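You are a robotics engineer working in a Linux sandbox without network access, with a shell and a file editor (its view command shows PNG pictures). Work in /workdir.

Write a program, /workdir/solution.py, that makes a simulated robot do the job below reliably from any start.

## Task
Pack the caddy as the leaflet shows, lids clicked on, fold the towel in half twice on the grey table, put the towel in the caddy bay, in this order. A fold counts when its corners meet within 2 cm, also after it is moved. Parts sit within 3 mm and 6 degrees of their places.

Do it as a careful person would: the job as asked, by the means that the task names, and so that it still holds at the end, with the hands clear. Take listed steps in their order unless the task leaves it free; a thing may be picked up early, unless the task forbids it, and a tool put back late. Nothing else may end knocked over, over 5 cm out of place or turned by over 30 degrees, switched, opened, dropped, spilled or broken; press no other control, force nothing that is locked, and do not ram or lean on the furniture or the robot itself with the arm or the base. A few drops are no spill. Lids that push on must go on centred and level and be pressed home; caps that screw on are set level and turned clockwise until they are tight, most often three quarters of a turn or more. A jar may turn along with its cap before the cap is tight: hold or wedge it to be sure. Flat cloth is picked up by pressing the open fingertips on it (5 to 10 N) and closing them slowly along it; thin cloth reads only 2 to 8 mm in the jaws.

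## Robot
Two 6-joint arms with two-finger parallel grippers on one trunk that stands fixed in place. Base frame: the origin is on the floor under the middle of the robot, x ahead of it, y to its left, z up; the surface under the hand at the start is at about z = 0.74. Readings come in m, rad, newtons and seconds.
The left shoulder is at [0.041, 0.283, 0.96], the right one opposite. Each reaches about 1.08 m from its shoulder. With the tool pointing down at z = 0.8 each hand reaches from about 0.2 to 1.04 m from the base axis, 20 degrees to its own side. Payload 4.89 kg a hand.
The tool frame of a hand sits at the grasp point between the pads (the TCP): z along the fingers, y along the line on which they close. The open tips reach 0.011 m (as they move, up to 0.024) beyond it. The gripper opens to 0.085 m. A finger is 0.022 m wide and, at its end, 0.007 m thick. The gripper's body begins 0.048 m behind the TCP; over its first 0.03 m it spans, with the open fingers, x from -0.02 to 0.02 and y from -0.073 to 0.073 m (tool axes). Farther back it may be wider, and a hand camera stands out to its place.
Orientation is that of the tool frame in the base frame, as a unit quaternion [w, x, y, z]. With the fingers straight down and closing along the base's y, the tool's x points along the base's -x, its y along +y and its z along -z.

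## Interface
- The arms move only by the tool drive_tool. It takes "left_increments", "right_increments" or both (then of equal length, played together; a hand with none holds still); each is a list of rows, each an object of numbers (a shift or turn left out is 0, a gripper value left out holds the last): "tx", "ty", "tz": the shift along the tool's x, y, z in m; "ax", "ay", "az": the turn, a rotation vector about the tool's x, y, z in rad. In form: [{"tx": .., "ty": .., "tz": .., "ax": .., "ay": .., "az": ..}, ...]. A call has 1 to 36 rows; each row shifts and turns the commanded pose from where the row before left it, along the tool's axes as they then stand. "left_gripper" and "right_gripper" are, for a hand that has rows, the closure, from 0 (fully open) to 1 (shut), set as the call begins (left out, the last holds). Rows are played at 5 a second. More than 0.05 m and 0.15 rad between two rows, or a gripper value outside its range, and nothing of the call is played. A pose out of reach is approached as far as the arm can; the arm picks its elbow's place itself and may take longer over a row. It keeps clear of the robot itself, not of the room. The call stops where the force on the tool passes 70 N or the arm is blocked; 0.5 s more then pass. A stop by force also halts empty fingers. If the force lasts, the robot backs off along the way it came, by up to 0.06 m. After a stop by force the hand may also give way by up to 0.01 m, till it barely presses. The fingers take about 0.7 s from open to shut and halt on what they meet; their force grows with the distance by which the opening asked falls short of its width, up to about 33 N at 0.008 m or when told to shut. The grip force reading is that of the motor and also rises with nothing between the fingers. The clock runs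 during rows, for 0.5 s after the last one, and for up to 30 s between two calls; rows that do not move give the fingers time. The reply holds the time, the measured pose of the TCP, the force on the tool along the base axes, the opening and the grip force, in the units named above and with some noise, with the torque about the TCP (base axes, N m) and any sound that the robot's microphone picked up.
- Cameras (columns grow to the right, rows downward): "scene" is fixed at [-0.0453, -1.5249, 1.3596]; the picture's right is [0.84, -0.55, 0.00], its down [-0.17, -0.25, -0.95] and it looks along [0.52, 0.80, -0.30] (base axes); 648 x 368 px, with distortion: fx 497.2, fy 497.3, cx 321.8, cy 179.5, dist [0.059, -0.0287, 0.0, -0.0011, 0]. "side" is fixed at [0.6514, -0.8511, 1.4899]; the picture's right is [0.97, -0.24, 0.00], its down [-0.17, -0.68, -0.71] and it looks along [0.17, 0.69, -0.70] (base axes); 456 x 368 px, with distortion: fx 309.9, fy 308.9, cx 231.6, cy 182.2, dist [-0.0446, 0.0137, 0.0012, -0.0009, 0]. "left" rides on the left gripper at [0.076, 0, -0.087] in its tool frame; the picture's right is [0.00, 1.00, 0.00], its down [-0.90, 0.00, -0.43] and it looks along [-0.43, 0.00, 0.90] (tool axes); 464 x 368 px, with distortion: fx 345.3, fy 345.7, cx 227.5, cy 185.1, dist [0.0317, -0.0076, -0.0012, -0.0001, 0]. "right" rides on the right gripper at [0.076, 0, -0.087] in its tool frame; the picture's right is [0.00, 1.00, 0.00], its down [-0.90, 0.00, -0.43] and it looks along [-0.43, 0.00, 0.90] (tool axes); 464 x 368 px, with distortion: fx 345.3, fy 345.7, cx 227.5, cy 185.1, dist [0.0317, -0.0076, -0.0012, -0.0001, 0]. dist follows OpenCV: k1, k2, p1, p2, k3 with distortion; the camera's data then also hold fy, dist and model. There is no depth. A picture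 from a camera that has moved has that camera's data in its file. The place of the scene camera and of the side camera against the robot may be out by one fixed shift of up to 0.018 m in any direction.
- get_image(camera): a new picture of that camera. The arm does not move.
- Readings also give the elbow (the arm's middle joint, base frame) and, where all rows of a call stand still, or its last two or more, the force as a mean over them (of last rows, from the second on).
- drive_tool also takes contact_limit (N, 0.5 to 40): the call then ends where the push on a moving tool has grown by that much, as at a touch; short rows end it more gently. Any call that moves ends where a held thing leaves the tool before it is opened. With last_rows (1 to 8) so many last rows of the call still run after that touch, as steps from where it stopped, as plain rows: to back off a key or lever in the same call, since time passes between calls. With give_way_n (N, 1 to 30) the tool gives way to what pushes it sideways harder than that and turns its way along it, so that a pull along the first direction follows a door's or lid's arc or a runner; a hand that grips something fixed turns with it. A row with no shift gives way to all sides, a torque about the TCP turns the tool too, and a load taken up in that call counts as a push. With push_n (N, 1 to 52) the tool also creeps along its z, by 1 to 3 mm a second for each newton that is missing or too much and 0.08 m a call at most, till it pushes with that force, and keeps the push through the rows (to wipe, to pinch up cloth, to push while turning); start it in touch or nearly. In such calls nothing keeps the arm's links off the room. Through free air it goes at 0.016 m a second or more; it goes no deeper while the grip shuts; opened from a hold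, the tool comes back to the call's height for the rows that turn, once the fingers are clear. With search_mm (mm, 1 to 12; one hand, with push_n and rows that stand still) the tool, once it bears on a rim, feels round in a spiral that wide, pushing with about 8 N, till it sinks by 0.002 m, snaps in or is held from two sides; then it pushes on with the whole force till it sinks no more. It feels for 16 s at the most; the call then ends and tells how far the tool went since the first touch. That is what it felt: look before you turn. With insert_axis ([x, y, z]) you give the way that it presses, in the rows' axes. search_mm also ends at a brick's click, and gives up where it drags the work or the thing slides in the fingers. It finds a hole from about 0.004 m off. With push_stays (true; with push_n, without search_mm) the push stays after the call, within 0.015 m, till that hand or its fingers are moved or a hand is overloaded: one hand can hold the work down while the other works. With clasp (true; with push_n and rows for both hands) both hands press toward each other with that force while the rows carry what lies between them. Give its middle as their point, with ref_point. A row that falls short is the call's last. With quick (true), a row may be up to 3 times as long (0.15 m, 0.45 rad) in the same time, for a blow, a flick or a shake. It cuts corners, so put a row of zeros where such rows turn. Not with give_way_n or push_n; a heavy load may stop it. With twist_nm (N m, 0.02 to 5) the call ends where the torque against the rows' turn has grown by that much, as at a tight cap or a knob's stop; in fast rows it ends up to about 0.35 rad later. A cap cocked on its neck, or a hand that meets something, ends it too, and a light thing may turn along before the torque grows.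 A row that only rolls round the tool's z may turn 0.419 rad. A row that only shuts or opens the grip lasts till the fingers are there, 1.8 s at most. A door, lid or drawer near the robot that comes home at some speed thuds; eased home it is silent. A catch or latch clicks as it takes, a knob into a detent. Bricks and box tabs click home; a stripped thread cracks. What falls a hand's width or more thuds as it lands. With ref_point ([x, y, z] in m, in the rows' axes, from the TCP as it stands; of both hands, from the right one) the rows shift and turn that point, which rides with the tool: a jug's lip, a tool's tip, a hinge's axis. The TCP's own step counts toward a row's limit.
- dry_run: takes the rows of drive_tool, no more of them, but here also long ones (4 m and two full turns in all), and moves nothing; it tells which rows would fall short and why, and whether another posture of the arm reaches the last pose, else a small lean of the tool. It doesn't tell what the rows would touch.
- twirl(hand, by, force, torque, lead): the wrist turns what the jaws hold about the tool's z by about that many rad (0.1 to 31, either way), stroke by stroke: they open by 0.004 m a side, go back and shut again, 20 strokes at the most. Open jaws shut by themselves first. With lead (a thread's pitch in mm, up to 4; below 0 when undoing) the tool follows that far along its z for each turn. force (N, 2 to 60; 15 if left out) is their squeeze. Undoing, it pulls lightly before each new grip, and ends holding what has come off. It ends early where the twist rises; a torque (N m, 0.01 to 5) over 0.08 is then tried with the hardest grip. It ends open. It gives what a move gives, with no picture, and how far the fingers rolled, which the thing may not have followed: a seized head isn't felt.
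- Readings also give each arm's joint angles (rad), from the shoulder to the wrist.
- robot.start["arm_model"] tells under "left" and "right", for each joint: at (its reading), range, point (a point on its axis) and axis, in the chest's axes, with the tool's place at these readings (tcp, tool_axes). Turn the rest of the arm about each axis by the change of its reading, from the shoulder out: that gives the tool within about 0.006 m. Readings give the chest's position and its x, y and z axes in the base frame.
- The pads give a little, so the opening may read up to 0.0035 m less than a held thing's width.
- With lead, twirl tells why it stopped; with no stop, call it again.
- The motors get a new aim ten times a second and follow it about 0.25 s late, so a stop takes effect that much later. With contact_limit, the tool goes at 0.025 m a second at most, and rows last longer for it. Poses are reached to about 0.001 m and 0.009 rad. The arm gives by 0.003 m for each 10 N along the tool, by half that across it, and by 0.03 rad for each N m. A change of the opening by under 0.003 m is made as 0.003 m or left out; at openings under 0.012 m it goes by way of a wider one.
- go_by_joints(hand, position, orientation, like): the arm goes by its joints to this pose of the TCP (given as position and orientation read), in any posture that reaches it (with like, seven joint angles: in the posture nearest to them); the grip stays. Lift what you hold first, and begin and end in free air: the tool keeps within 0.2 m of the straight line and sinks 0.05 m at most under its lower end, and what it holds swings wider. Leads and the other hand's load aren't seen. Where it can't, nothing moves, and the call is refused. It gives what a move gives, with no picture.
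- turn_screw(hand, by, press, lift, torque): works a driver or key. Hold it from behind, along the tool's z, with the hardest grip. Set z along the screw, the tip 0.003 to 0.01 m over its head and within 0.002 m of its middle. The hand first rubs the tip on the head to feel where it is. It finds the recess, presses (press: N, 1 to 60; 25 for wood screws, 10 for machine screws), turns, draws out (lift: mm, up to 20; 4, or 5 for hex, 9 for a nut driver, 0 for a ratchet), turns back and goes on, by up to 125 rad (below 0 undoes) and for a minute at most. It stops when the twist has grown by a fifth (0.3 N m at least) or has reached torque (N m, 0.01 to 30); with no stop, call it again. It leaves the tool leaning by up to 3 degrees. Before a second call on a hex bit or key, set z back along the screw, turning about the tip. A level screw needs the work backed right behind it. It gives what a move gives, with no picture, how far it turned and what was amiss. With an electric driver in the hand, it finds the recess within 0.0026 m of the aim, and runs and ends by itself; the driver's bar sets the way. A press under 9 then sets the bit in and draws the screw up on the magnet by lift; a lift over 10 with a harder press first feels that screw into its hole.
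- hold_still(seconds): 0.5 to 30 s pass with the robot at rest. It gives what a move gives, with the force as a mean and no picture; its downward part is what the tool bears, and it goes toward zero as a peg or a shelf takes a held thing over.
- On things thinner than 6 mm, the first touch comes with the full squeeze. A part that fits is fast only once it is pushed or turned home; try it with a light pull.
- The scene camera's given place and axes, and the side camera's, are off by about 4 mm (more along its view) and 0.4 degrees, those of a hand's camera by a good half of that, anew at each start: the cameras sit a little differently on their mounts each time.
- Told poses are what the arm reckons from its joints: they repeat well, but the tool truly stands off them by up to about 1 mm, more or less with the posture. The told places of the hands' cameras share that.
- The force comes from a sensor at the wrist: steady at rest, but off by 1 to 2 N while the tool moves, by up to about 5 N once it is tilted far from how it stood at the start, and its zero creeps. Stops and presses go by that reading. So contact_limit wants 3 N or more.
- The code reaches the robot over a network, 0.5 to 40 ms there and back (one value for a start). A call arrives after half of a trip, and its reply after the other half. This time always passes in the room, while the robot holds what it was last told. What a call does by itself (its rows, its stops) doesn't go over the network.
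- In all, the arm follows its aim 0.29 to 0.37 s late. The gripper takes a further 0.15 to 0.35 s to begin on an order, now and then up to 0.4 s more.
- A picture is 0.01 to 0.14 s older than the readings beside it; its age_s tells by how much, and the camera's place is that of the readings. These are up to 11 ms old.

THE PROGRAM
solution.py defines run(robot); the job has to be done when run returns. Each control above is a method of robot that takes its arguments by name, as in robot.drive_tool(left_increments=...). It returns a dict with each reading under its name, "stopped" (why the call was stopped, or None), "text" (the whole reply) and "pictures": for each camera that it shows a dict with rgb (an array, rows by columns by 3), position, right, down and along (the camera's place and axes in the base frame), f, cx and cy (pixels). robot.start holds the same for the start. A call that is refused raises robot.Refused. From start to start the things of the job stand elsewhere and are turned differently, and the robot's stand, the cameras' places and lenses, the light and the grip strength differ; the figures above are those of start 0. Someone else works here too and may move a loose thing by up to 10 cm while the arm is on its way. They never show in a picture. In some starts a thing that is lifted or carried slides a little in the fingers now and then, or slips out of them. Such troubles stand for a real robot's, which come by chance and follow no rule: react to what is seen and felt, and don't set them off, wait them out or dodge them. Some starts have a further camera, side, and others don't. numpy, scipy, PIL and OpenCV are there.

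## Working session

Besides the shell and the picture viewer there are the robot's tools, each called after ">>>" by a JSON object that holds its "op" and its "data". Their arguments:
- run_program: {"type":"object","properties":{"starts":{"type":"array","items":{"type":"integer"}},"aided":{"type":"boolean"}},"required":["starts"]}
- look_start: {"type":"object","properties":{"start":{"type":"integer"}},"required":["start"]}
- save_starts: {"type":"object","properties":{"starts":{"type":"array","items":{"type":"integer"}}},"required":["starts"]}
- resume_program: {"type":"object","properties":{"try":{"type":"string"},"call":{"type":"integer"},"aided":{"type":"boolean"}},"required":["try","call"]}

Start 0 reads:
t: 0.0
left_position: [0.5794, 0.2137, 1.0612]
left_orientation: [0.001, 0.0, 1.0, 0.0]
left_force: [0.0, 0.0, 0.0]
left_moment: [0.0, 0.0, 0.0]
left_opening: 0.0853
left_gripper_force: 0.1
left_joint angles: [0.136, 0.138, 0.0, 1.634, 1.773, 1.571, 0.136]
left_elbow: [0.117, 0.4052, 1.381]
right_position: [0.6824, -0.382, 1.0368]
right_orientation: [0.001, 0.0, 1.0, 0.0]
right_force: [0.0, 0.0, 0.0]
right_moment: [0.0, 0.0, 0.0]
right_opening: 0.0853
right_gripper_force: 0.0
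right_joint angles: [-0.157, 0.302, 0.0, 1.494, 1.798, 1.569, -0.157]
right_elbow: [0.186, -0.4329, 1.3663]
chest position: [-0.0001, -0.0, 0.96]
chest axes: [[1.0, 0.0, 0.0], [0.0, 1.0, 0.0], [0.0, 0.0, 1.0]]
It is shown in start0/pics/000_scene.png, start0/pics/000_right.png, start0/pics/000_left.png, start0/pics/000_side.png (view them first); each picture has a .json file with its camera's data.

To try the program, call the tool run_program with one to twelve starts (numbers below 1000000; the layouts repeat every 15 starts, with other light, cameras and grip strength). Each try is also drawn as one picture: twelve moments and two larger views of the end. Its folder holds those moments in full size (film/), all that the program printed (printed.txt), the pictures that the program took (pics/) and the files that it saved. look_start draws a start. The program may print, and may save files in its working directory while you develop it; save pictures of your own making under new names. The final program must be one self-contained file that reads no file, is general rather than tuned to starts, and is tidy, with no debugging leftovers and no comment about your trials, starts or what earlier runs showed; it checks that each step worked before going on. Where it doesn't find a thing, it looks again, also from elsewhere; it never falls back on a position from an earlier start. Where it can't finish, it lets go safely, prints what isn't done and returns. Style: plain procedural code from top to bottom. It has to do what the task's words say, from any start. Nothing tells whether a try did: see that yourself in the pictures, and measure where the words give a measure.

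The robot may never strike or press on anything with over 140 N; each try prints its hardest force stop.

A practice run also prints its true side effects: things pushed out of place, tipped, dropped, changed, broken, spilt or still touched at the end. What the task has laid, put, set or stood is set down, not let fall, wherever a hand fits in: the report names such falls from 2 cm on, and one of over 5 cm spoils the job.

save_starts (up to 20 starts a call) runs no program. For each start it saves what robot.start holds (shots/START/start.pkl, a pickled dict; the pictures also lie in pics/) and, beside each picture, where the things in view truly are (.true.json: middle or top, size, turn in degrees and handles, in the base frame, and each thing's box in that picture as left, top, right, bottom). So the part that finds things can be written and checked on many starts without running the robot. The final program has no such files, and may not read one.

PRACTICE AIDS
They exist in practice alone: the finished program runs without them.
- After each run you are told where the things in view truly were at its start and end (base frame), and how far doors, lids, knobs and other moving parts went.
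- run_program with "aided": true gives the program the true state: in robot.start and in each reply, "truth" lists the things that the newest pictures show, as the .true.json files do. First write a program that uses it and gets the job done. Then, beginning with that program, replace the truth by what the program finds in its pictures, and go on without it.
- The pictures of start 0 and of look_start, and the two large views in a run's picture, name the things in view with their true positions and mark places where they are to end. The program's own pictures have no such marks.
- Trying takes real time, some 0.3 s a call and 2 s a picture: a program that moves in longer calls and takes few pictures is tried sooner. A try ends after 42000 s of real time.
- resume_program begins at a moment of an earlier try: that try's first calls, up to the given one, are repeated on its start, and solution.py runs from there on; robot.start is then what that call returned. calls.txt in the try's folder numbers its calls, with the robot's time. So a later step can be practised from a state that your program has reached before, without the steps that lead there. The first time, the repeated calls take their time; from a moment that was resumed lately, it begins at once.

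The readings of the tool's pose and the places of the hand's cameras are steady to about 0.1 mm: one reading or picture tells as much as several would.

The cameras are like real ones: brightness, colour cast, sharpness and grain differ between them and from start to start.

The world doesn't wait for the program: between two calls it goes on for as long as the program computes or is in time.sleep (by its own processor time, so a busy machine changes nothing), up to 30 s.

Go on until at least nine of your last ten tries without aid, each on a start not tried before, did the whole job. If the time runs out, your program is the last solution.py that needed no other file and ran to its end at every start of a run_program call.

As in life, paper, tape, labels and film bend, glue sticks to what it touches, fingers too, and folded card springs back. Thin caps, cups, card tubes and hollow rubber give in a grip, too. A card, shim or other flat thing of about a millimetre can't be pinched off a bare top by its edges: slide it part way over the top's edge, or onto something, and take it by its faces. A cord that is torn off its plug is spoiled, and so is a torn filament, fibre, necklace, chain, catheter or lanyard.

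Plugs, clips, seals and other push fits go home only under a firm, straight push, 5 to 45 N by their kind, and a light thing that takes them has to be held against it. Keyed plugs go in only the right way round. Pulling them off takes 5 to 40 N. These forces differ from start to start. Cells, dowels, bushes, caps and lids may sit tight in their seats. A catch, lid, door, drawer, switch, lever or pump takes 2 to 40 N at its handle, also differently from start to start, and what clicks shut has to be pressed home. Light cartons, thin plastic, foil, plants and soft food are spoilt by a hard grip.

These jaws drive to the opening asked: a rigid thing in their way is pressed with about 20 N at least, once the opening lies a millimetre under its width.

```bash
cd /workdir; ls -laR . | head -60; for f in start0/pics/*.json; do echo $f; cat $f; echo; done; nproc; free -g; python3 -c "import cv2,scipy,numpy;print(cv2.__version__,scipy.__version__,numpy.__version__)"; pip list 2>/dev/null
```

```text
.:
total 16
drwxr-xr-x  4 agent agent 4096 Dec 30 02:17 .
drwxr-xr-x 22 root  root  4096 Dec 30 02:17 ..
drwxr-xr-x  2 agent agent 4096 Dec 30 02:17 pics
drwxr-xr-x  3 agent agent 4096 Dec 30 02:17 start0

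./pics:
total 8
drwxr-xr-x 2 agent agent 4096 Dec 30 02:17 .
drwxr-xr-x 4 agent agent 4096 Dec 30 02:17 ..

./start0:
total 12
drwxr-xr-x 3 agent agent 4096 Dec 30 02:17 .
drwxr-xr-x 4 agent agent 4096 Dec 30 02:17 ..
drwxr-xr-x 2 agent agent 4096 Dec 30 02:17 pics

./start0/pics:
total 1004
drwxr-xr-x 2 agent agent   4096 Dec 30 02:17 .
drwxr-xr-x 3 agent agent   4096 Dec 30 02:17 ..
-rw-r--r-- 1 agent agent    276 Jan  1  1970 000_left.json
-rw-r--r-- 1 agent agent 207193 Jan  1  1970 000_left.png
-rw-r--r-- 1 agent agent    274 Jan  1  1970 000_right.json
-rw-r--r-- 1 agent agent 204503 Jan  1  1970 000_right.png
-rw-r--r-- 1 agent agent    274 Jan  1  1970 000_scene.json
-rw-r--r-- 1 agent agent 340089 Jan  1  1970 000_scene.png
-rw-r--r-- 1 agent agent    277 Jan  1  1970 000_side.json
-rw-r--r-- 1 agent agent 242149 Jan  1  1970 000_side.png
start0/pics/000_left.json
{"position": [0.5034, 0.2144, 1.146], "right": [-0.0009, 1.0, -0.0006], "down": [0.9027, 0.0011, 0.4302], "along": [0.4302, -0.0002, -0.9027], "f": 345.3, "cx": 227.5, "cy": 185.1, "fy": 345.7, "dist": [0.0317, -0.0076, -0.0012, -0.0001, 0], "model": "radial", "age_s": 0.027}
start0/pics/000_right.json
{"position": [0.607, -0.3824, 1.1229], "right": [-0.0001, 1.0, 0.0009], "down": [0.9024, -0.0002, 0.431], "along": [0.431, 0.0008, -0.9024], "f": 345.3, "cx": 227.5, "cy": 185.1, "fy": 345.7, "dist": [0.0317, -0.0076, -0.0012, -0.0001, 0], "model": "radial", "age_s": 0.024}
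start0/pics/000_scene.json
{"position": [-0.0453, -1.5249, 1.3596], "right": [0.8369, -0.5473, 0.0], "down": [-0.1661, -0.254, -0.9528], "along": [0.5215, 0.7974, -0.3035], "f": 497.2, "cx": 321.8, "cy": 179.5, "fy": 497.3, "dist": [0.059, -0.0287, 0.0, -0.0011, 0], "model": "radial", "age_s": 0.056}
start0/pics/000_side.json
{"position": [0.6514, -0.8511, 1.4899], "right": [0.9712, -0.2383, 0.0], "down": [-0.1676, -0.6829, -0.711], "along": [0.1694, 0.6905, -0.7032], "f": 309.9, "cx": 231.6, "cy": 182.2, "fy": 308.9, "dist": [-0.0446, 0.0137, 0.0012, -0.0009, 0], "model": "radial", "age_s": 0.107}
2
               total        used        free      shared  buff/cache   available
Mem:               3           0           3           0           0           3
Swap:              0           0           0
4.12.0 1.16.1 2.3.5
```

View /workdir/start0/pics/000_scene.png

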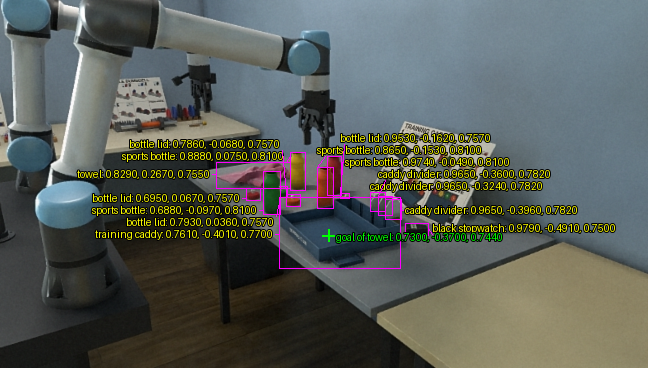

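View /workdir/start0/pics/000_right.png

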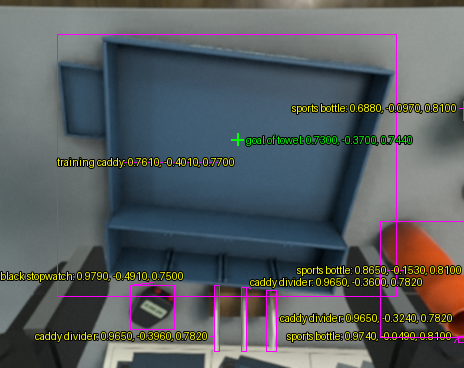

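View /workdir/start0/pics/000_left.png

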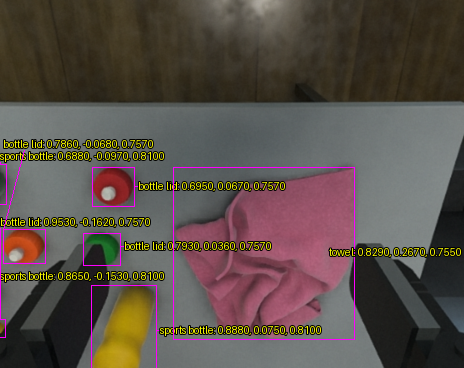

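View /workdir/start0/pics/000_side.png

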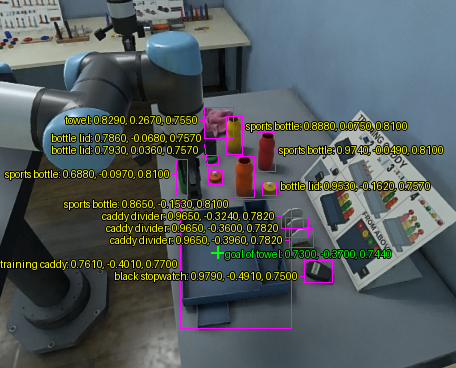

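>>> {"op": "save_starts", "data": {"starts": [0,1,2,3,4,5,6,7,8,9,10,11,12,13,14]}}

```text
shots/0: start.pkl, pics/000_scene.true.json, pics/000_right.true.json, pics/000_left.true.json, pics/000_side.true.json
shots/1: start.pkl, pics/000_scene.true.json, pics/000_right.true.json, pics/000_left.true.json, pics/000_side.true.json
shots/2: start.pkl, pics/000_scene.true.json, pics/000_right.true.json, pics/000_left.true.json, pics/000_side.true.json
shots/3: start.pkl, pics/000_scene.true.json, pics/000_right.true.json, pics/000_left.true.json, pics/000_side.true.json
shots/4: start.pkl, pics/000_scene.true.json, pics/000_right.true.json, pics/000_left.true.json, pics/000_side.true.json
shots/5: start.pkl, pics/000_scene.true.json, pics/000_right.true.json, pics/000_left.true.json, pics/000_side.true.json
shots/6: start.pkl, pics/000_scene.true.json, pics/000_right.true.json, pics/000_left.true.json, pics/000_side.true.json
shots/7: start.pkl, pics/000_scene.true.json, pics/000_right.true.json, pics/000_left.true.json, pics/000_side.true.json
shots/8: start.pkl, pics/000_scene.true.json, pics/000_right.true.json, pics/000_left.true.json, pics/000_side.true.json
shots/9: start.pkl, pics/000_scene.true.json, pics/000_right.true.json, pics/000_left.true.json, pics/000_side.true.json
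shots/10: start.pkl, pics/000_scene.true.json, pics/000_right.true.json, pics/000_left.true.json, pics/000_side.true.json
shots/11: start.pkl, pics/000_scene.true.json, pics/000_right.true.json, pics/000_left.true.json, pics/000_side.true.json
shots/12: start.pkl, pics/000_scene.true.json, pics/000_right.true.json, pics/000_left.true.json, pics/000_side.true.json
shots/13: start.pkl, pics/000_scene.true.json, pics/000_right.true.json, pics/000_left.true.json, pics/000_side.true.json
shots/14: start.pkl, pics/000_scene.true.json, pics/000_right.true.json, pics/000_left.true.json, pics/000_side.true.json
```

```bash
cd /workdir; ls -R . | head -80; python3 --version; python3 -m pip list 2>/dev/null; which gcc g++ cc
```

```text
.:
pics
shots
start0

./pics:

./shots:
0
1
10
11
12
13
14
2
3
4
5
6
7
8
9

./shots/0:
pics
start.pkl

./shots/0/pics:
000_left.json
000_left.png
000_left.true.json
000_right.json
000_right.png
000_right.true.json
000_scene.json
000_scene.png
000_scene.true.json
000_side.json
000_side.png
000_side.true.json

./shots/1:
pics
start.pkl

./shots/1/pics:
000_left.json
000_left.png
000_left.true.json
000_right.json
000_right.png
000_right.true.json
000_scene.json
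000_scene.png
000_scene.true.json
000_side.json
000_side.png
000_side.true.json

./shots/10:
pics
start.pkl

./shots/10/pics:
000_left.json
000_left.png
000_left.true.json
000_right.json
000_right.png
000_right.true.json
000_scene.json
000_scene.png
000_scene.true.json
000_side.json
000_side.png
000_side.true.json

./shots/11:
pics
Python 3.13.15which: no gcc in (/usr/local/sbin:/usr/local/bin:/usr/sbin:/usr/bin:/sbin:/bin)
which: no g++ in (/usr/local/sbin:/usr/local/bin:/usr/sbin:/usr/bin:/sbin:/bin)
which: no cc in (/usr/local/sbin:/usr/local/bin:/usr/sbin:/usr/bin:/sbin:/bin)
```

```bash
cd /workdir; python3 - <<'E'
import pickle, json
s=pickle.load(open('shots/0/start.pkl','rb'))
for k,v in s.items():
    if k=='pictures':
        for c,p in v.items(): print(c,{a:(b if a!='rgb' else b.shape) for a,b in p.items()})
    else: print(k,repr(v))
for c in ['scene','left','right','side']:
    print(c); print(open(f'shots/0/pics/000_{c}.true.json').read())
E
```

```text
stopped None
text 't: 0.0\nleft_position: [0.5794, 0.2137, 1.0612]\nleft_orientation: [0.001, 0.0, 1.0, 0.0]\nleft_force: [0.0, 0.0, 0.0]\nleft_moment: [0.0, 0.0, 0.0]\nleft_opening: 0.0853\nleft_gripper_force: 0.1\nleft_joint angles: [0.136, 0.138, 0.0, 1.634, 1.773, 1.571, 0.136]\nleft_elbow: [0.117, 0.4052, 1.381]\nright_position: [0.6824, -0.382, 1.0368]\nright_orientation: [0.001, 0.0, 1.0, 0.0]\nright_force: [0.0, 0.0, 0.0]\nright_moment: [0.0, 0.0, 0.0]\nright_opening: 0.0853\nright_gripper_force: 0.0\nright_joint angles: [-0.157, 0.302, 0.0, 1.494, 1.798, 1.569, -0.157]\nright_elbow: [0.186, -0.4329, 1.3663]\nchest position: [-0.0001, -0.0, 0.96]\nchest axes: [[1.0, 0.0, 0.0], [0.0, 1.0, 0.0], [0.0, 0.0, 1.0]]'
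t 0.0
left_position [0.5794, 0.2137, 1.0612]
left_orientation [0.001, 0.0, 1.0, 0.0]
left_force [0.0, 0.0, 0.0]
left_moment [0.0, 0.0, 0.0]
left_opening 0.0853
left_gripper_force 0.1
left_joint angles [0.136, 0.138, 0.0, 1.634, 1.773, 1.571, 0.136]
left_elbow [0.117, 0.4052, 1.381]
right_position [0.6824, -0.382, 1.0368]
right_orientation [0.001, 0.0, 1.0, 0.0]
right_force [0.0, 0.0, 0.0]
right_moment [0.0, 0.0, 0.0]
right_opening 0.0853
right_gripper_force 0.0
right_joint angles [-0.157, 0.302, 0.0, 1.494, 1.798, 1.569, -0.157]
right_elbow [0.186, -0.4329, 1.3663]
chest position [-0.0001, -0.0, 0.96]
chest axes [[1.0, 0.0, 0.0], [0.0, 1.0, 0.0], [0.0, 0.0, 1.0]]
scene {'position': array([-0.0453, -1.5249,  1.3596]), 'right': array([ 0.8369, -0.5473,  0.    ]), 'down': array([-0.1661, -0.254 , -0.9528]), 'along': array([ 0.5215,  0.7974, -0.3035]), 'f': 497.2, 'cx': 321.8, 'cy': 179.5, 'fy': 497.3, 'dist': array([ 0.059 , -0.0287,  0.    , -0.0011,  0.    ]), 'model': 'radial', 'age_s': 0.056, 'rgb': (368, 648, 3)}
right {'position': array([ 0.607 , -0.3824,  1.1229]), 'right': array([-1.e-04,  1.e+00,  9.e-04]), 'down': array([ 9.024e-01, -2.000e-04,  4.310e-01]), 'along': array([ 4.310e-01,  8.000e-04, -9.024e-01]), 'f': 345.3, 'cx': 227.5, 'cy': 185.1, 'fy': 345.7, 'dist': array([ 0.0317, -0.0076, -0.0012, -0.0001,  0.    ]), 'model': 'radial', 'age_s': 0.024, 'rgb': (368, 464, 3)}
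left {'position': array([0.5034, 0.2144, 1.146 ]), 'right': array([-9.e-04,  1.e+00, -6.e-04]), 'down': array([0.9027, 0.0011, 0.4302]), 'along': array([ 4.302e-01, -2.000e-04, -9.027e-01]), 'f': 345.3, 'cx': 227.5, 'cy': 185.1, 'fy': 345.7, 'dist': array([ 0.0317, -0.0076, -0.0012, -0.0001,  0.    ]), 'model': 'radial', 'age_s': 0.027, 'rgb': (368, 464, 3)}
side {'position': array([ 0.6514, -0.8511,  1.4899]), 'right': array([ 0.9712, -0.2383,  0.    ]), 'down': array([-0.1676, -0.6829, -0.711 ]), 'along': array([ 0.1694,  0.6905, -0.7032]), 'f': 309.9, 'cx': 231.6, 'cy': 182.2, 'fy': 308.9, 'dist': array([-0.0446,  0.0137,  0.0012, -0.0009,  0.    ]), 'model': 'radial', 'age_s': 0.107, 'rgb': (368, 456, 3)}
arm_model {'left': {'at': [0.13561, 0.13718, 0.0, 1.63398, 1.77256, 1.57027, 0.13631], 'range': [[-2.96706, 2.96706], [-1.65806, 1.95477], [0.0, 0.0], [0.03491, 2.86234], [-1.15192, 4.76475], [-2.96706, 2.96706], [-3.05433, 3.05433]], 'point': [[0.06, 0.42, 0.0], [0.0413, 0.2833, 0.0], [0.0413, 0.2833, 0.0], [0.1166, 0.4052, 0.421], [0.4973, 0.3533, 0.343], [0.4801, 0.2274, 0.343], [0.5793, 0.2138, 0.2431]], 'axis': [[0.0, 0.0, -1.0], [0.1352, 0.9908, 0.0], [0.0, 0.0, 0.0], [0.1352, 0.9908, 0.0], [-0.1352, -0.9908, 0.0], [0.9908, -0.1352, 0.0013], [-0.0013, 0.0008, 1.0]], 'slides': [False, False, False, False, False, False, False], 'tcp': [0.5795, 0.2137, 0.1011], 'tool_axes': [[-1.0, -0.0007, -0.0013], [-0.0007, 1.0, -0.0008], [0.0013, -0.0008, -1.0]]}, 'right': {'at': [-0.15638, 0.30194, 0.0, 1.49365, 1.79734, 1.56975, -0.15638], 'range': [[-2.96706, 2.96706], [-1.65806, 1.95477], [0.0, 0.0], [0.03491, 2.86234], [-1.15192, 4.76475], [-2.96706, 2.96706], [-3.05433, 3.05433]], 'point': [[0.06, -0.42, 0.0], [0.0815, -0.2837, 0.0], [0.0815, -0.2837, 0.0], [0.1859, -0.4328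, 0.4058], [0.5634, -0.4923, 0.3184], [0.5832, -0.3668, 0.3184], [0.6821, -0.3823, 0.2186]], 'axis': [[0.0, 0.0, 1.0], [0.1558, 0.9878, 0.0], [0.0, 0.0, 0.0], [0.1558, 0.9878, 0.0], [-0.1558, -0.9878, 0.0], [-0.9878, 0.1558, -0.0018], [0.0019, 0.0008, -1.0]], 'slides': [False, False, False, False, False, False, False], 'tcp': [0.6824, -0.3822, 0.0766], 'tool_axes': [[-1.0, 0.0, -0.0019], [0.0, 1.0, 0.0008], [0.0019, 0.0008, -1.0]]}}
scene
{"time_s": 0.0, "things": [{"name": "training caddy", "centre": [0.761, -0.401, 0.77], "size": [0.331, 0.262, 0.06], "yaw": -96.0, "tilt": 0, "foot_top_z": [0.74, 0.8], "box": [279, 197, 400, 268]}, {"name": "caddy divider", "centre": [0.965, -0.324, 0.782], "size": [0.003, 0.063, 0.076], "yaw": -90.0, "tilt": 0, "foot_top_z": [0.744, 0.82], "box": [370, 192, 385, 211]}, {"name": "caddy divider", "centre": [0.965, -0.36, 0.782], "size": [0.003, 0.063, 0.076], "yaw": -90.0, "tilt": 0, "foot_top_z": [0.744, 0.82], "box": [378, 196, 392, 215]}, {"name": "caddy divider", "centre": [0.965, -0.396, 0.782], "size": [0.003, 0.063, 0.076], "yaw": -90.0, "tilt": 0, "foot_top_z": [0.744, 0.82], "box": [385, 199, 401, 219]}, {"name": "black stopwatch", "centre": [0.979, -0.491, 0.75], "size": [0.049, 0.064, 0.02], "yaw": 51.0, "tilt": 0, "foot_top_z": [0.74, 0.76], "box": [405, 223, 428, 235]}, {"name": "sports bottle", "centre": [0.974, -0.049, 0.81], "size": [0.056, 0.056, 0.14], "yaw": -85.0, "tilt": 0, "foot_top_z": [0.74, 0.88], "box": [327, 156, 341, 195]}, {"name": "sports bottle", "centre": [0.888, 0.075, 0.81], "size": [0.056, 0.056, 0.14], "yaw": -27.0, "tilt": 0, "foot_top_z": [0.74, 0.88], "box": [290, 152, 305, 190]}, {"name": "sports bottle", "centre": [0.688, -0.097, 0.81], "size": [0.056, 0.056, 0.14], "yaw": 63.0, "tilt": 0, "foot_top_z":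 [0.74, 0.88], "box": [263, 171, 280, 214]}, {"name": "sports bottle", "centre": [0.865, -0.153, 0.81], "size": [0.056, 0.056, 0.14], "yaw": 165.0, "tilt": 0, "foot_top_z": [0.74, 0.88], "box": [317, 167, 333, 208]}, {"name": "bottle lid", "centre": [0.695, 0.067, 0.757], "size": [0.048, 0.047, 0.034], "yaw": -177.0, "tilt": 0, "foot_top_z": [0.74, 0.774], "box": [246, 188, 260, 200]}, {"name": "bottle lid", "centre": [0.953, -0.162, 0.757], "size": [0.048, 0.047, 0.034], "yaw": 137.0, "tilt": 0, "foot_top_z": [0.74, 0.774], "box": [340, 193, 349, 198]}, {"name": "bottle lid", "centre": [0.793, 0.036, 0.757], "size": [0.048, 0.047, 0.034], "yaw": -35.0, "tilt": 0, "foot_top_z": [0.74, 0.774], "box": [280, 186, 287, 197]}, {"name": "bottle lid", "centre": [0.786, -0.068, 0.757], "size": [0.048, 0.047, 0.034], "yaw": 29.0, "tilt": 0, "foot_top_z": [0.74, 0.774], "box": [286, 194, 300, 206]}, {"name": "towel", "centre": [0.829, 0.267, 0.755], "corners": [[0.763, 0.141, 0.749], [0.929, 0.201, 0.76], [0.903, 0.357, 0.743], [0.671, 0.371, 0.743]], "top_z": 0.796, "own_corners": [[0.889, 0.351, 0.743], [0.908, 0.199, 0.743], [0.805, 0.199, 0.796], [0.671, 0.371, 0.743]], "lies_open": 0.42, "box": [216, 162, 290, 188]}, {"name": "grey table", "top": [0.945, -0.125, 0.74], "size": [1.23, 0.68], "yaw": -90.0}, {"name": "caddy bay", "top": [0.73, -0.37, 0.744], "size": [0.264, 0.182], "yaw": -96.0}]}
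left
{"time_s": 0.0, "things": [{"name": "training caddy", "centre": [0.761, -0.401, 0.77], "size": [0.331, 0.262, 0.06], "yaw": -96.0, "tilt": 0, "foot_top_z": [0.74, 0.8]}, {"name": "caddy divider", "centre": [0.965, -0.324, 0.782], "size": [0.003, 0.063, 0.076], "yaw": -90.0, "tilt": 0, "foot_top_z": [0.744, 0.82]}, {"name": "caddy divider", "centre": [0.965, -0.36, 0.782], "size": [0.003, 0.063, 0.076], "yaw": -90.0, "tilt": 0, "foot_top_z": [0.744, 0.82]}, {"name": "caddy divider", "centre": [0.965, -0.396, 0.782], "size": [0.003, 0.063, 0.076], "yaw": -90.0, "tilt": 0, "foot_top_z": [0.744, 0.82]}, {"name": "black stopwatch", "centre": [0.979, -0.491, 0.75], "size": [0.049, 0.064, 0.02], "yaw": 51.0, "tilt": 0, "foot_top_z": [0.74, 0.76]}, {"name": "sports bottle", "centre": [0.974, -0.049, 0.81], "size": [0.056, 0.056, 0.14], "yaw": -85.0, "tilt": 0, "foot_top_z": [0.74, 0.88]}, {"name": "sports bottle", "centre": [0.888, 0.075, 0.81], "size": [0.056, 0.056, 0.14], "yaw": -27.0, "tilt": 0, "foot_top_z": [0.74, 0.88], "box": [91, 285, 156, 376]}, {"name": "sports bottle", "centre": [0.688, -0.097, 0.81], "size": [0.056, 0.056, 0.14], "yaw": 63.0, "tilt": 0, "foot_top_z": [0.74, 0.88], "box": [-10, 164, 6, 204]}, {"name": "sports bottle", "centre": [0.865, -0.153, 0.81], "size": [0.056, 0.056, 0.14], "yaw": 165.0, "tilt": 0, "foot_top_z": [0.74, 0.88], "box": [-11, 277, 0, 308]}, {"name": "bottle lid", "centre": [0.695, 0.067, 0.757], "size": [0.048, 0.047, 0.034], "yaw": -177.0, "tilt": 0, "foot_top_z": [0.74, 0.774], "box": [92, 167, 134, 206]}, {"name": "bottle lid", "centre": [0.953, -0.162, 0.757], "size": [0.048, 0.047, 0.034], "yaw": 137.0, "tilt": 0, "foot_top_z": [0.74, 0.774], "box": [-11, 319, 5, 337]}, {"name": "bottle lid", "centre": [0.793, 0.036, 0.757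], "size": [0.048, 0.047, 0.034], "yaw": -35.0, "tilt": 0, "foot_top_z": [0.74, 0.774], "box": [83, 233, 120, 265]}, {"name": "bottle lid", "centre": [0.786, -0.068, 0.757], "size": [0.048, 0.047, 0.034], "yaw": 29.0, "tilt": 0, "foot_top_z": [0.74, 0.774], "box": [3, 229, 45, 263]}, {"name": "towel", "centre": [0.829, 0.267, 0.755], "corners": [[0.763, 0.141, 0.749], [0.929, 0.201, 0.76], [0.903, 0.357, 0.743], [0.671, 0.371, 0.743]], "top_z": 0.796, "own_corners": [[0.889, 0.351, 0.743], [0.908, 0.199, 0.743], [0.805, 0.199, 0.796], [0.671, 0.371, 0.743]], "lies_open": 0.42, "box": [173, 167, 354, 339]}, {"name": "grey table", "top": [0.945, -0.125, 0.74], "size": [1.23, 0.68], "yaw": -90.0}, {"name": "caddy bay", "top": [0.73, -0.37, 0.744], "size": [0.264, 0.182], "yaw": -96.0}]}
right
{"time_s": 0.0, "things": [{"name": "training caddy", "centre": [0.761, -0.401, 0.77], "size": [0.331, 0.262, 0.06], "yaw": -96.0, "tilt": 0, "foot_top_z": [0.74, 0.8], "box": [57, 34, 396, 296]}, {"name": "caddy divider", "centre": [0.965, -0.324, 0.782], "size": [0.003, 0.063, 0.076], "yaw": -90.0, "tilt": 0, "foot_top_z": [0.744, 0.82], "box": [266, 290, 276, 351]}, {"name": "caddy divider", "centre": [0.965, -0.36, 0.782], "size": [0.003, 0.063, 0.076], "yaw": -90.0, "tilt": 0, "foot_top_z": [0.744, 0.82], "box": [241, 287, 246, 351]}, {"name": "caddy divider", "centre": [0.965, -0.396, 0.782], "size": [0.003, 0.063, 0.076], "yaw": -90.0, "tilt": 0, "foot_top_z": [0.744, 0.82], "box": [214, 285, 219, 351]}, {"name": "black stopwatch", "centre": [0.979, -0.491, 0.75], "size": [0.049, 0.064, 0.02], "yaw": 51.0, "tilt": 0, "foot_top_z": [0.74, 0.76], "box": [130, 285, 174, 329]}, {"name": "sports bottle", "centre": [0.974, -0.049, 0.81], "size": [0.056, 0.056, 0.14], "yaw": -85.0, "tilt":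 0, "foot_top_z": [0.74, 0.88], "box": [458, 336, 466, 342]}, {"name": "sports bottle", "centre": [0.888, 0.075, 0.81], "size": [0.056, 0.056, 0.14], "yaw": -27.0, "tilt": 0, "foot_top_z": [0.74, 0.88]}, {"name": "sports bottle", "centre": [0.688, -0.097, 0.81], "size": [0.056, 0.056, 0.14], "yaw": 63.0, "tilt": 0, "foot_top_z": [0.74, 0.88], "box": [463, 101, 466, 120]}, {"name": "sports bottle", "centre": [0.865, -0.153, 0.81], "size": [0.056, 0.056, 0.14], "yaw": 165.0, "tilt": 0, "foot_top_z": [0.74, 0.88], "box": [380, 221, 466, 337]}, {"name": "bottle lid", "centre": [0.695, 0.067, 0.757], "size": [0.048, 0.047, 0.034], "yaw": -177.0, "tilt": 0, "foot_top_z": [0.74, 0.774]}, {"name": "bottle lid", "centre": [0.953, -0.162, 0.757], "size": [0.048, 0.047, 0.034], "yaw": 137.0, "tilt": 0, "foot_top_z": [0.74, 0.774]}, {"name": "bottle lid", "centre": [0.793, 0.036, 0.757], "size": [0.048, 0.047, 0.034], "yaw": -35.0, "tilt": 0, "foot_top_z": [0.74, 0.774]}, {"name": "bottle lid", "centre": [0.786, -0.068, 0.757], "size": [0.048, 0.047, 0.034], "yaw": 29.0, "tilt": 0, "foot_top_z": [0.74, 0.774]}, {"name": "towel", "centre": [0.829, 0.267, 0.755], "corners": [[0.763, 0.141, 0.749], [0.929, 0.201, 0.76], [0.903, 0.357, 0.743], [0.671, 0.371, 0.743]], "top_z": 0.796, "own_corners": [[0.889, 0.351, 0.743], [0.908, 0.199, 0.743], [0.805, 0.199, 0.796], [0.671, 0.371, 0.743]], "lies_open": 0.42}, {"name": "grey table", "top": [0.945, -0.125, 0.74], "size": [1.23, 0.68], "yaw": -90.0}, {"name": "caddy bay", "top": [0.73, -0.37, 0.744], "size": [0.264, 0.182], "yaw": -96.0}]}
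side
{"time_s": 0.0, "things": [{"name": "training caddy", "centre": [0.761, -0.401, 0.77], "size": [0.331, 0.262, 0.06], "yaw": -96.0, "tilt": 0, "foot_top_z": [0.74, 0.8], "box": [180, 199, 291, 328]}, {"name": "caddy divider", "centre": [0.965, -0.324, 0.782], "size": [0.003, 0.063, 0.076], "yaw": -90.0, "tilt": 0, "foot_top_z": [0.744, 0.82], "box": [281, 207, 303, 228]}, {"name": "caddy divider", "centre": [0.965, -0.36, 0.782], "size": [0.003, 0.063, 0.076], "yaw": -90.0, "tilt": 0, "foot_top_z": [0.744, 0.82], "box": [285, 217, 308, 237]}, {"name": "caddy divider", "centre": [0.965, -0.396, 0.782], "size": [0.003, 0.063, 0.076], "yaw": -90.0, "tilt": 0, "foot_top_z": [0.744, 0.82], "box": [289, 228, 313, 247]}, {"name": "black stopwatch", "centre": [0.979, -0.491, 0.75], "size": [0.049, 0.064, 0.02], "yaw": 51.0, "tilt": 0, "foot_top_z": [0.74, 0.76], "box": [304, 260, 332, 282]}, {"name": "sports bottle", "centre": [0.974, -0.049, 0.81], "size": [0.056, 0.056, 0.14], "yaw": -85.0, "tilt": 0, "foot_top_z": [0.74, 0.88], "box": [257, 132, 275, 171]}, {"name": "sports bottle", "centre": [0.888, 0.075, 0.81], "size": [0.056, 0.056, 0.14], "yaw": -27.0, "tilt": 0, "foot_top_z": [0.74, 0.88], "box": [226, 116, 242, 154]}, {"name": "sports bottle", "centre": [0.688, -0.097, 0.81], "size": [0.056, 0.056, 0.14], "yaw": 63.0, "tilt": 0, "foot_top_z": [0.74, 0.88], "box": [176, 159, 187, 195]}, {"name": "sports bottle", "centre": [0.865, -0.153, 0.81], "size": [0.056, 0.056, 0.14], "yaw": 165.0, "tilt": 0, "foot_top_z": [0.74, 0.88], "box": [235, 156, 254, 197]}, {"name": "bottle lid", "centre": [0.695, 0.067, 0.757], "size": [0.048, 0.047, 0.034], "yaw": -177.0, "tilt": 0, "foot_top_z": [0.74, 0.774]}, {"name": "bottle lid", "centre": [0.953, -0.162, 0.757], "size": [0.048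, 0.047, 0.034], "yaw": 137.0, "tilt": 0, "foot_top_z": [0.74, 0.774], "box": [262, 181, 276, 195]}, {"name": "bottle lid", "centre": [0.793, 0.036, 0.757], "size": [0.048, 0.047, 0.034], "yaw": -35.0, "tilt": 0, "foot_top_z": [0.74, 0.774], "box": [205, 155, 218, 164]}, {"name": "bottle lid", "centre": [0.786, -0.068, 0.757], "size": [0.048, 0.047, 0.034], "yaw": 29.0, "tilt": 0, "foot_top_z": [0.74, 0.774], "box": [208, 170, 222, 184]}, {"name": "towel", "centre": [0.829, 0.267, 0.755], "corners": [[0.763, 0.141, 0.749], [0.929, 0.201, 0.76], [0.903, 0.357, 0.743], [0.671, 0.371, 0.743]], "top_z": 0.796, "own_corners": [[0.889, 0.351, 0.743], [0.908, 0.199, 0.743], [0.805, 0.199, 0.796], [0.671, 0.371, 0.743]], "lies_open": 0.42, "box": [204, 107, 233, 138]}, {"name": "grey table", "top": [0.945, -0.125, 0.74], "size": [1.23, 0.68], "yaw": -90.0}, {"name": "caddy bay", "top": [0.73, -0.37, 0.744], "size": [0.264, 0.182], "yaw": -96.0}]}
```

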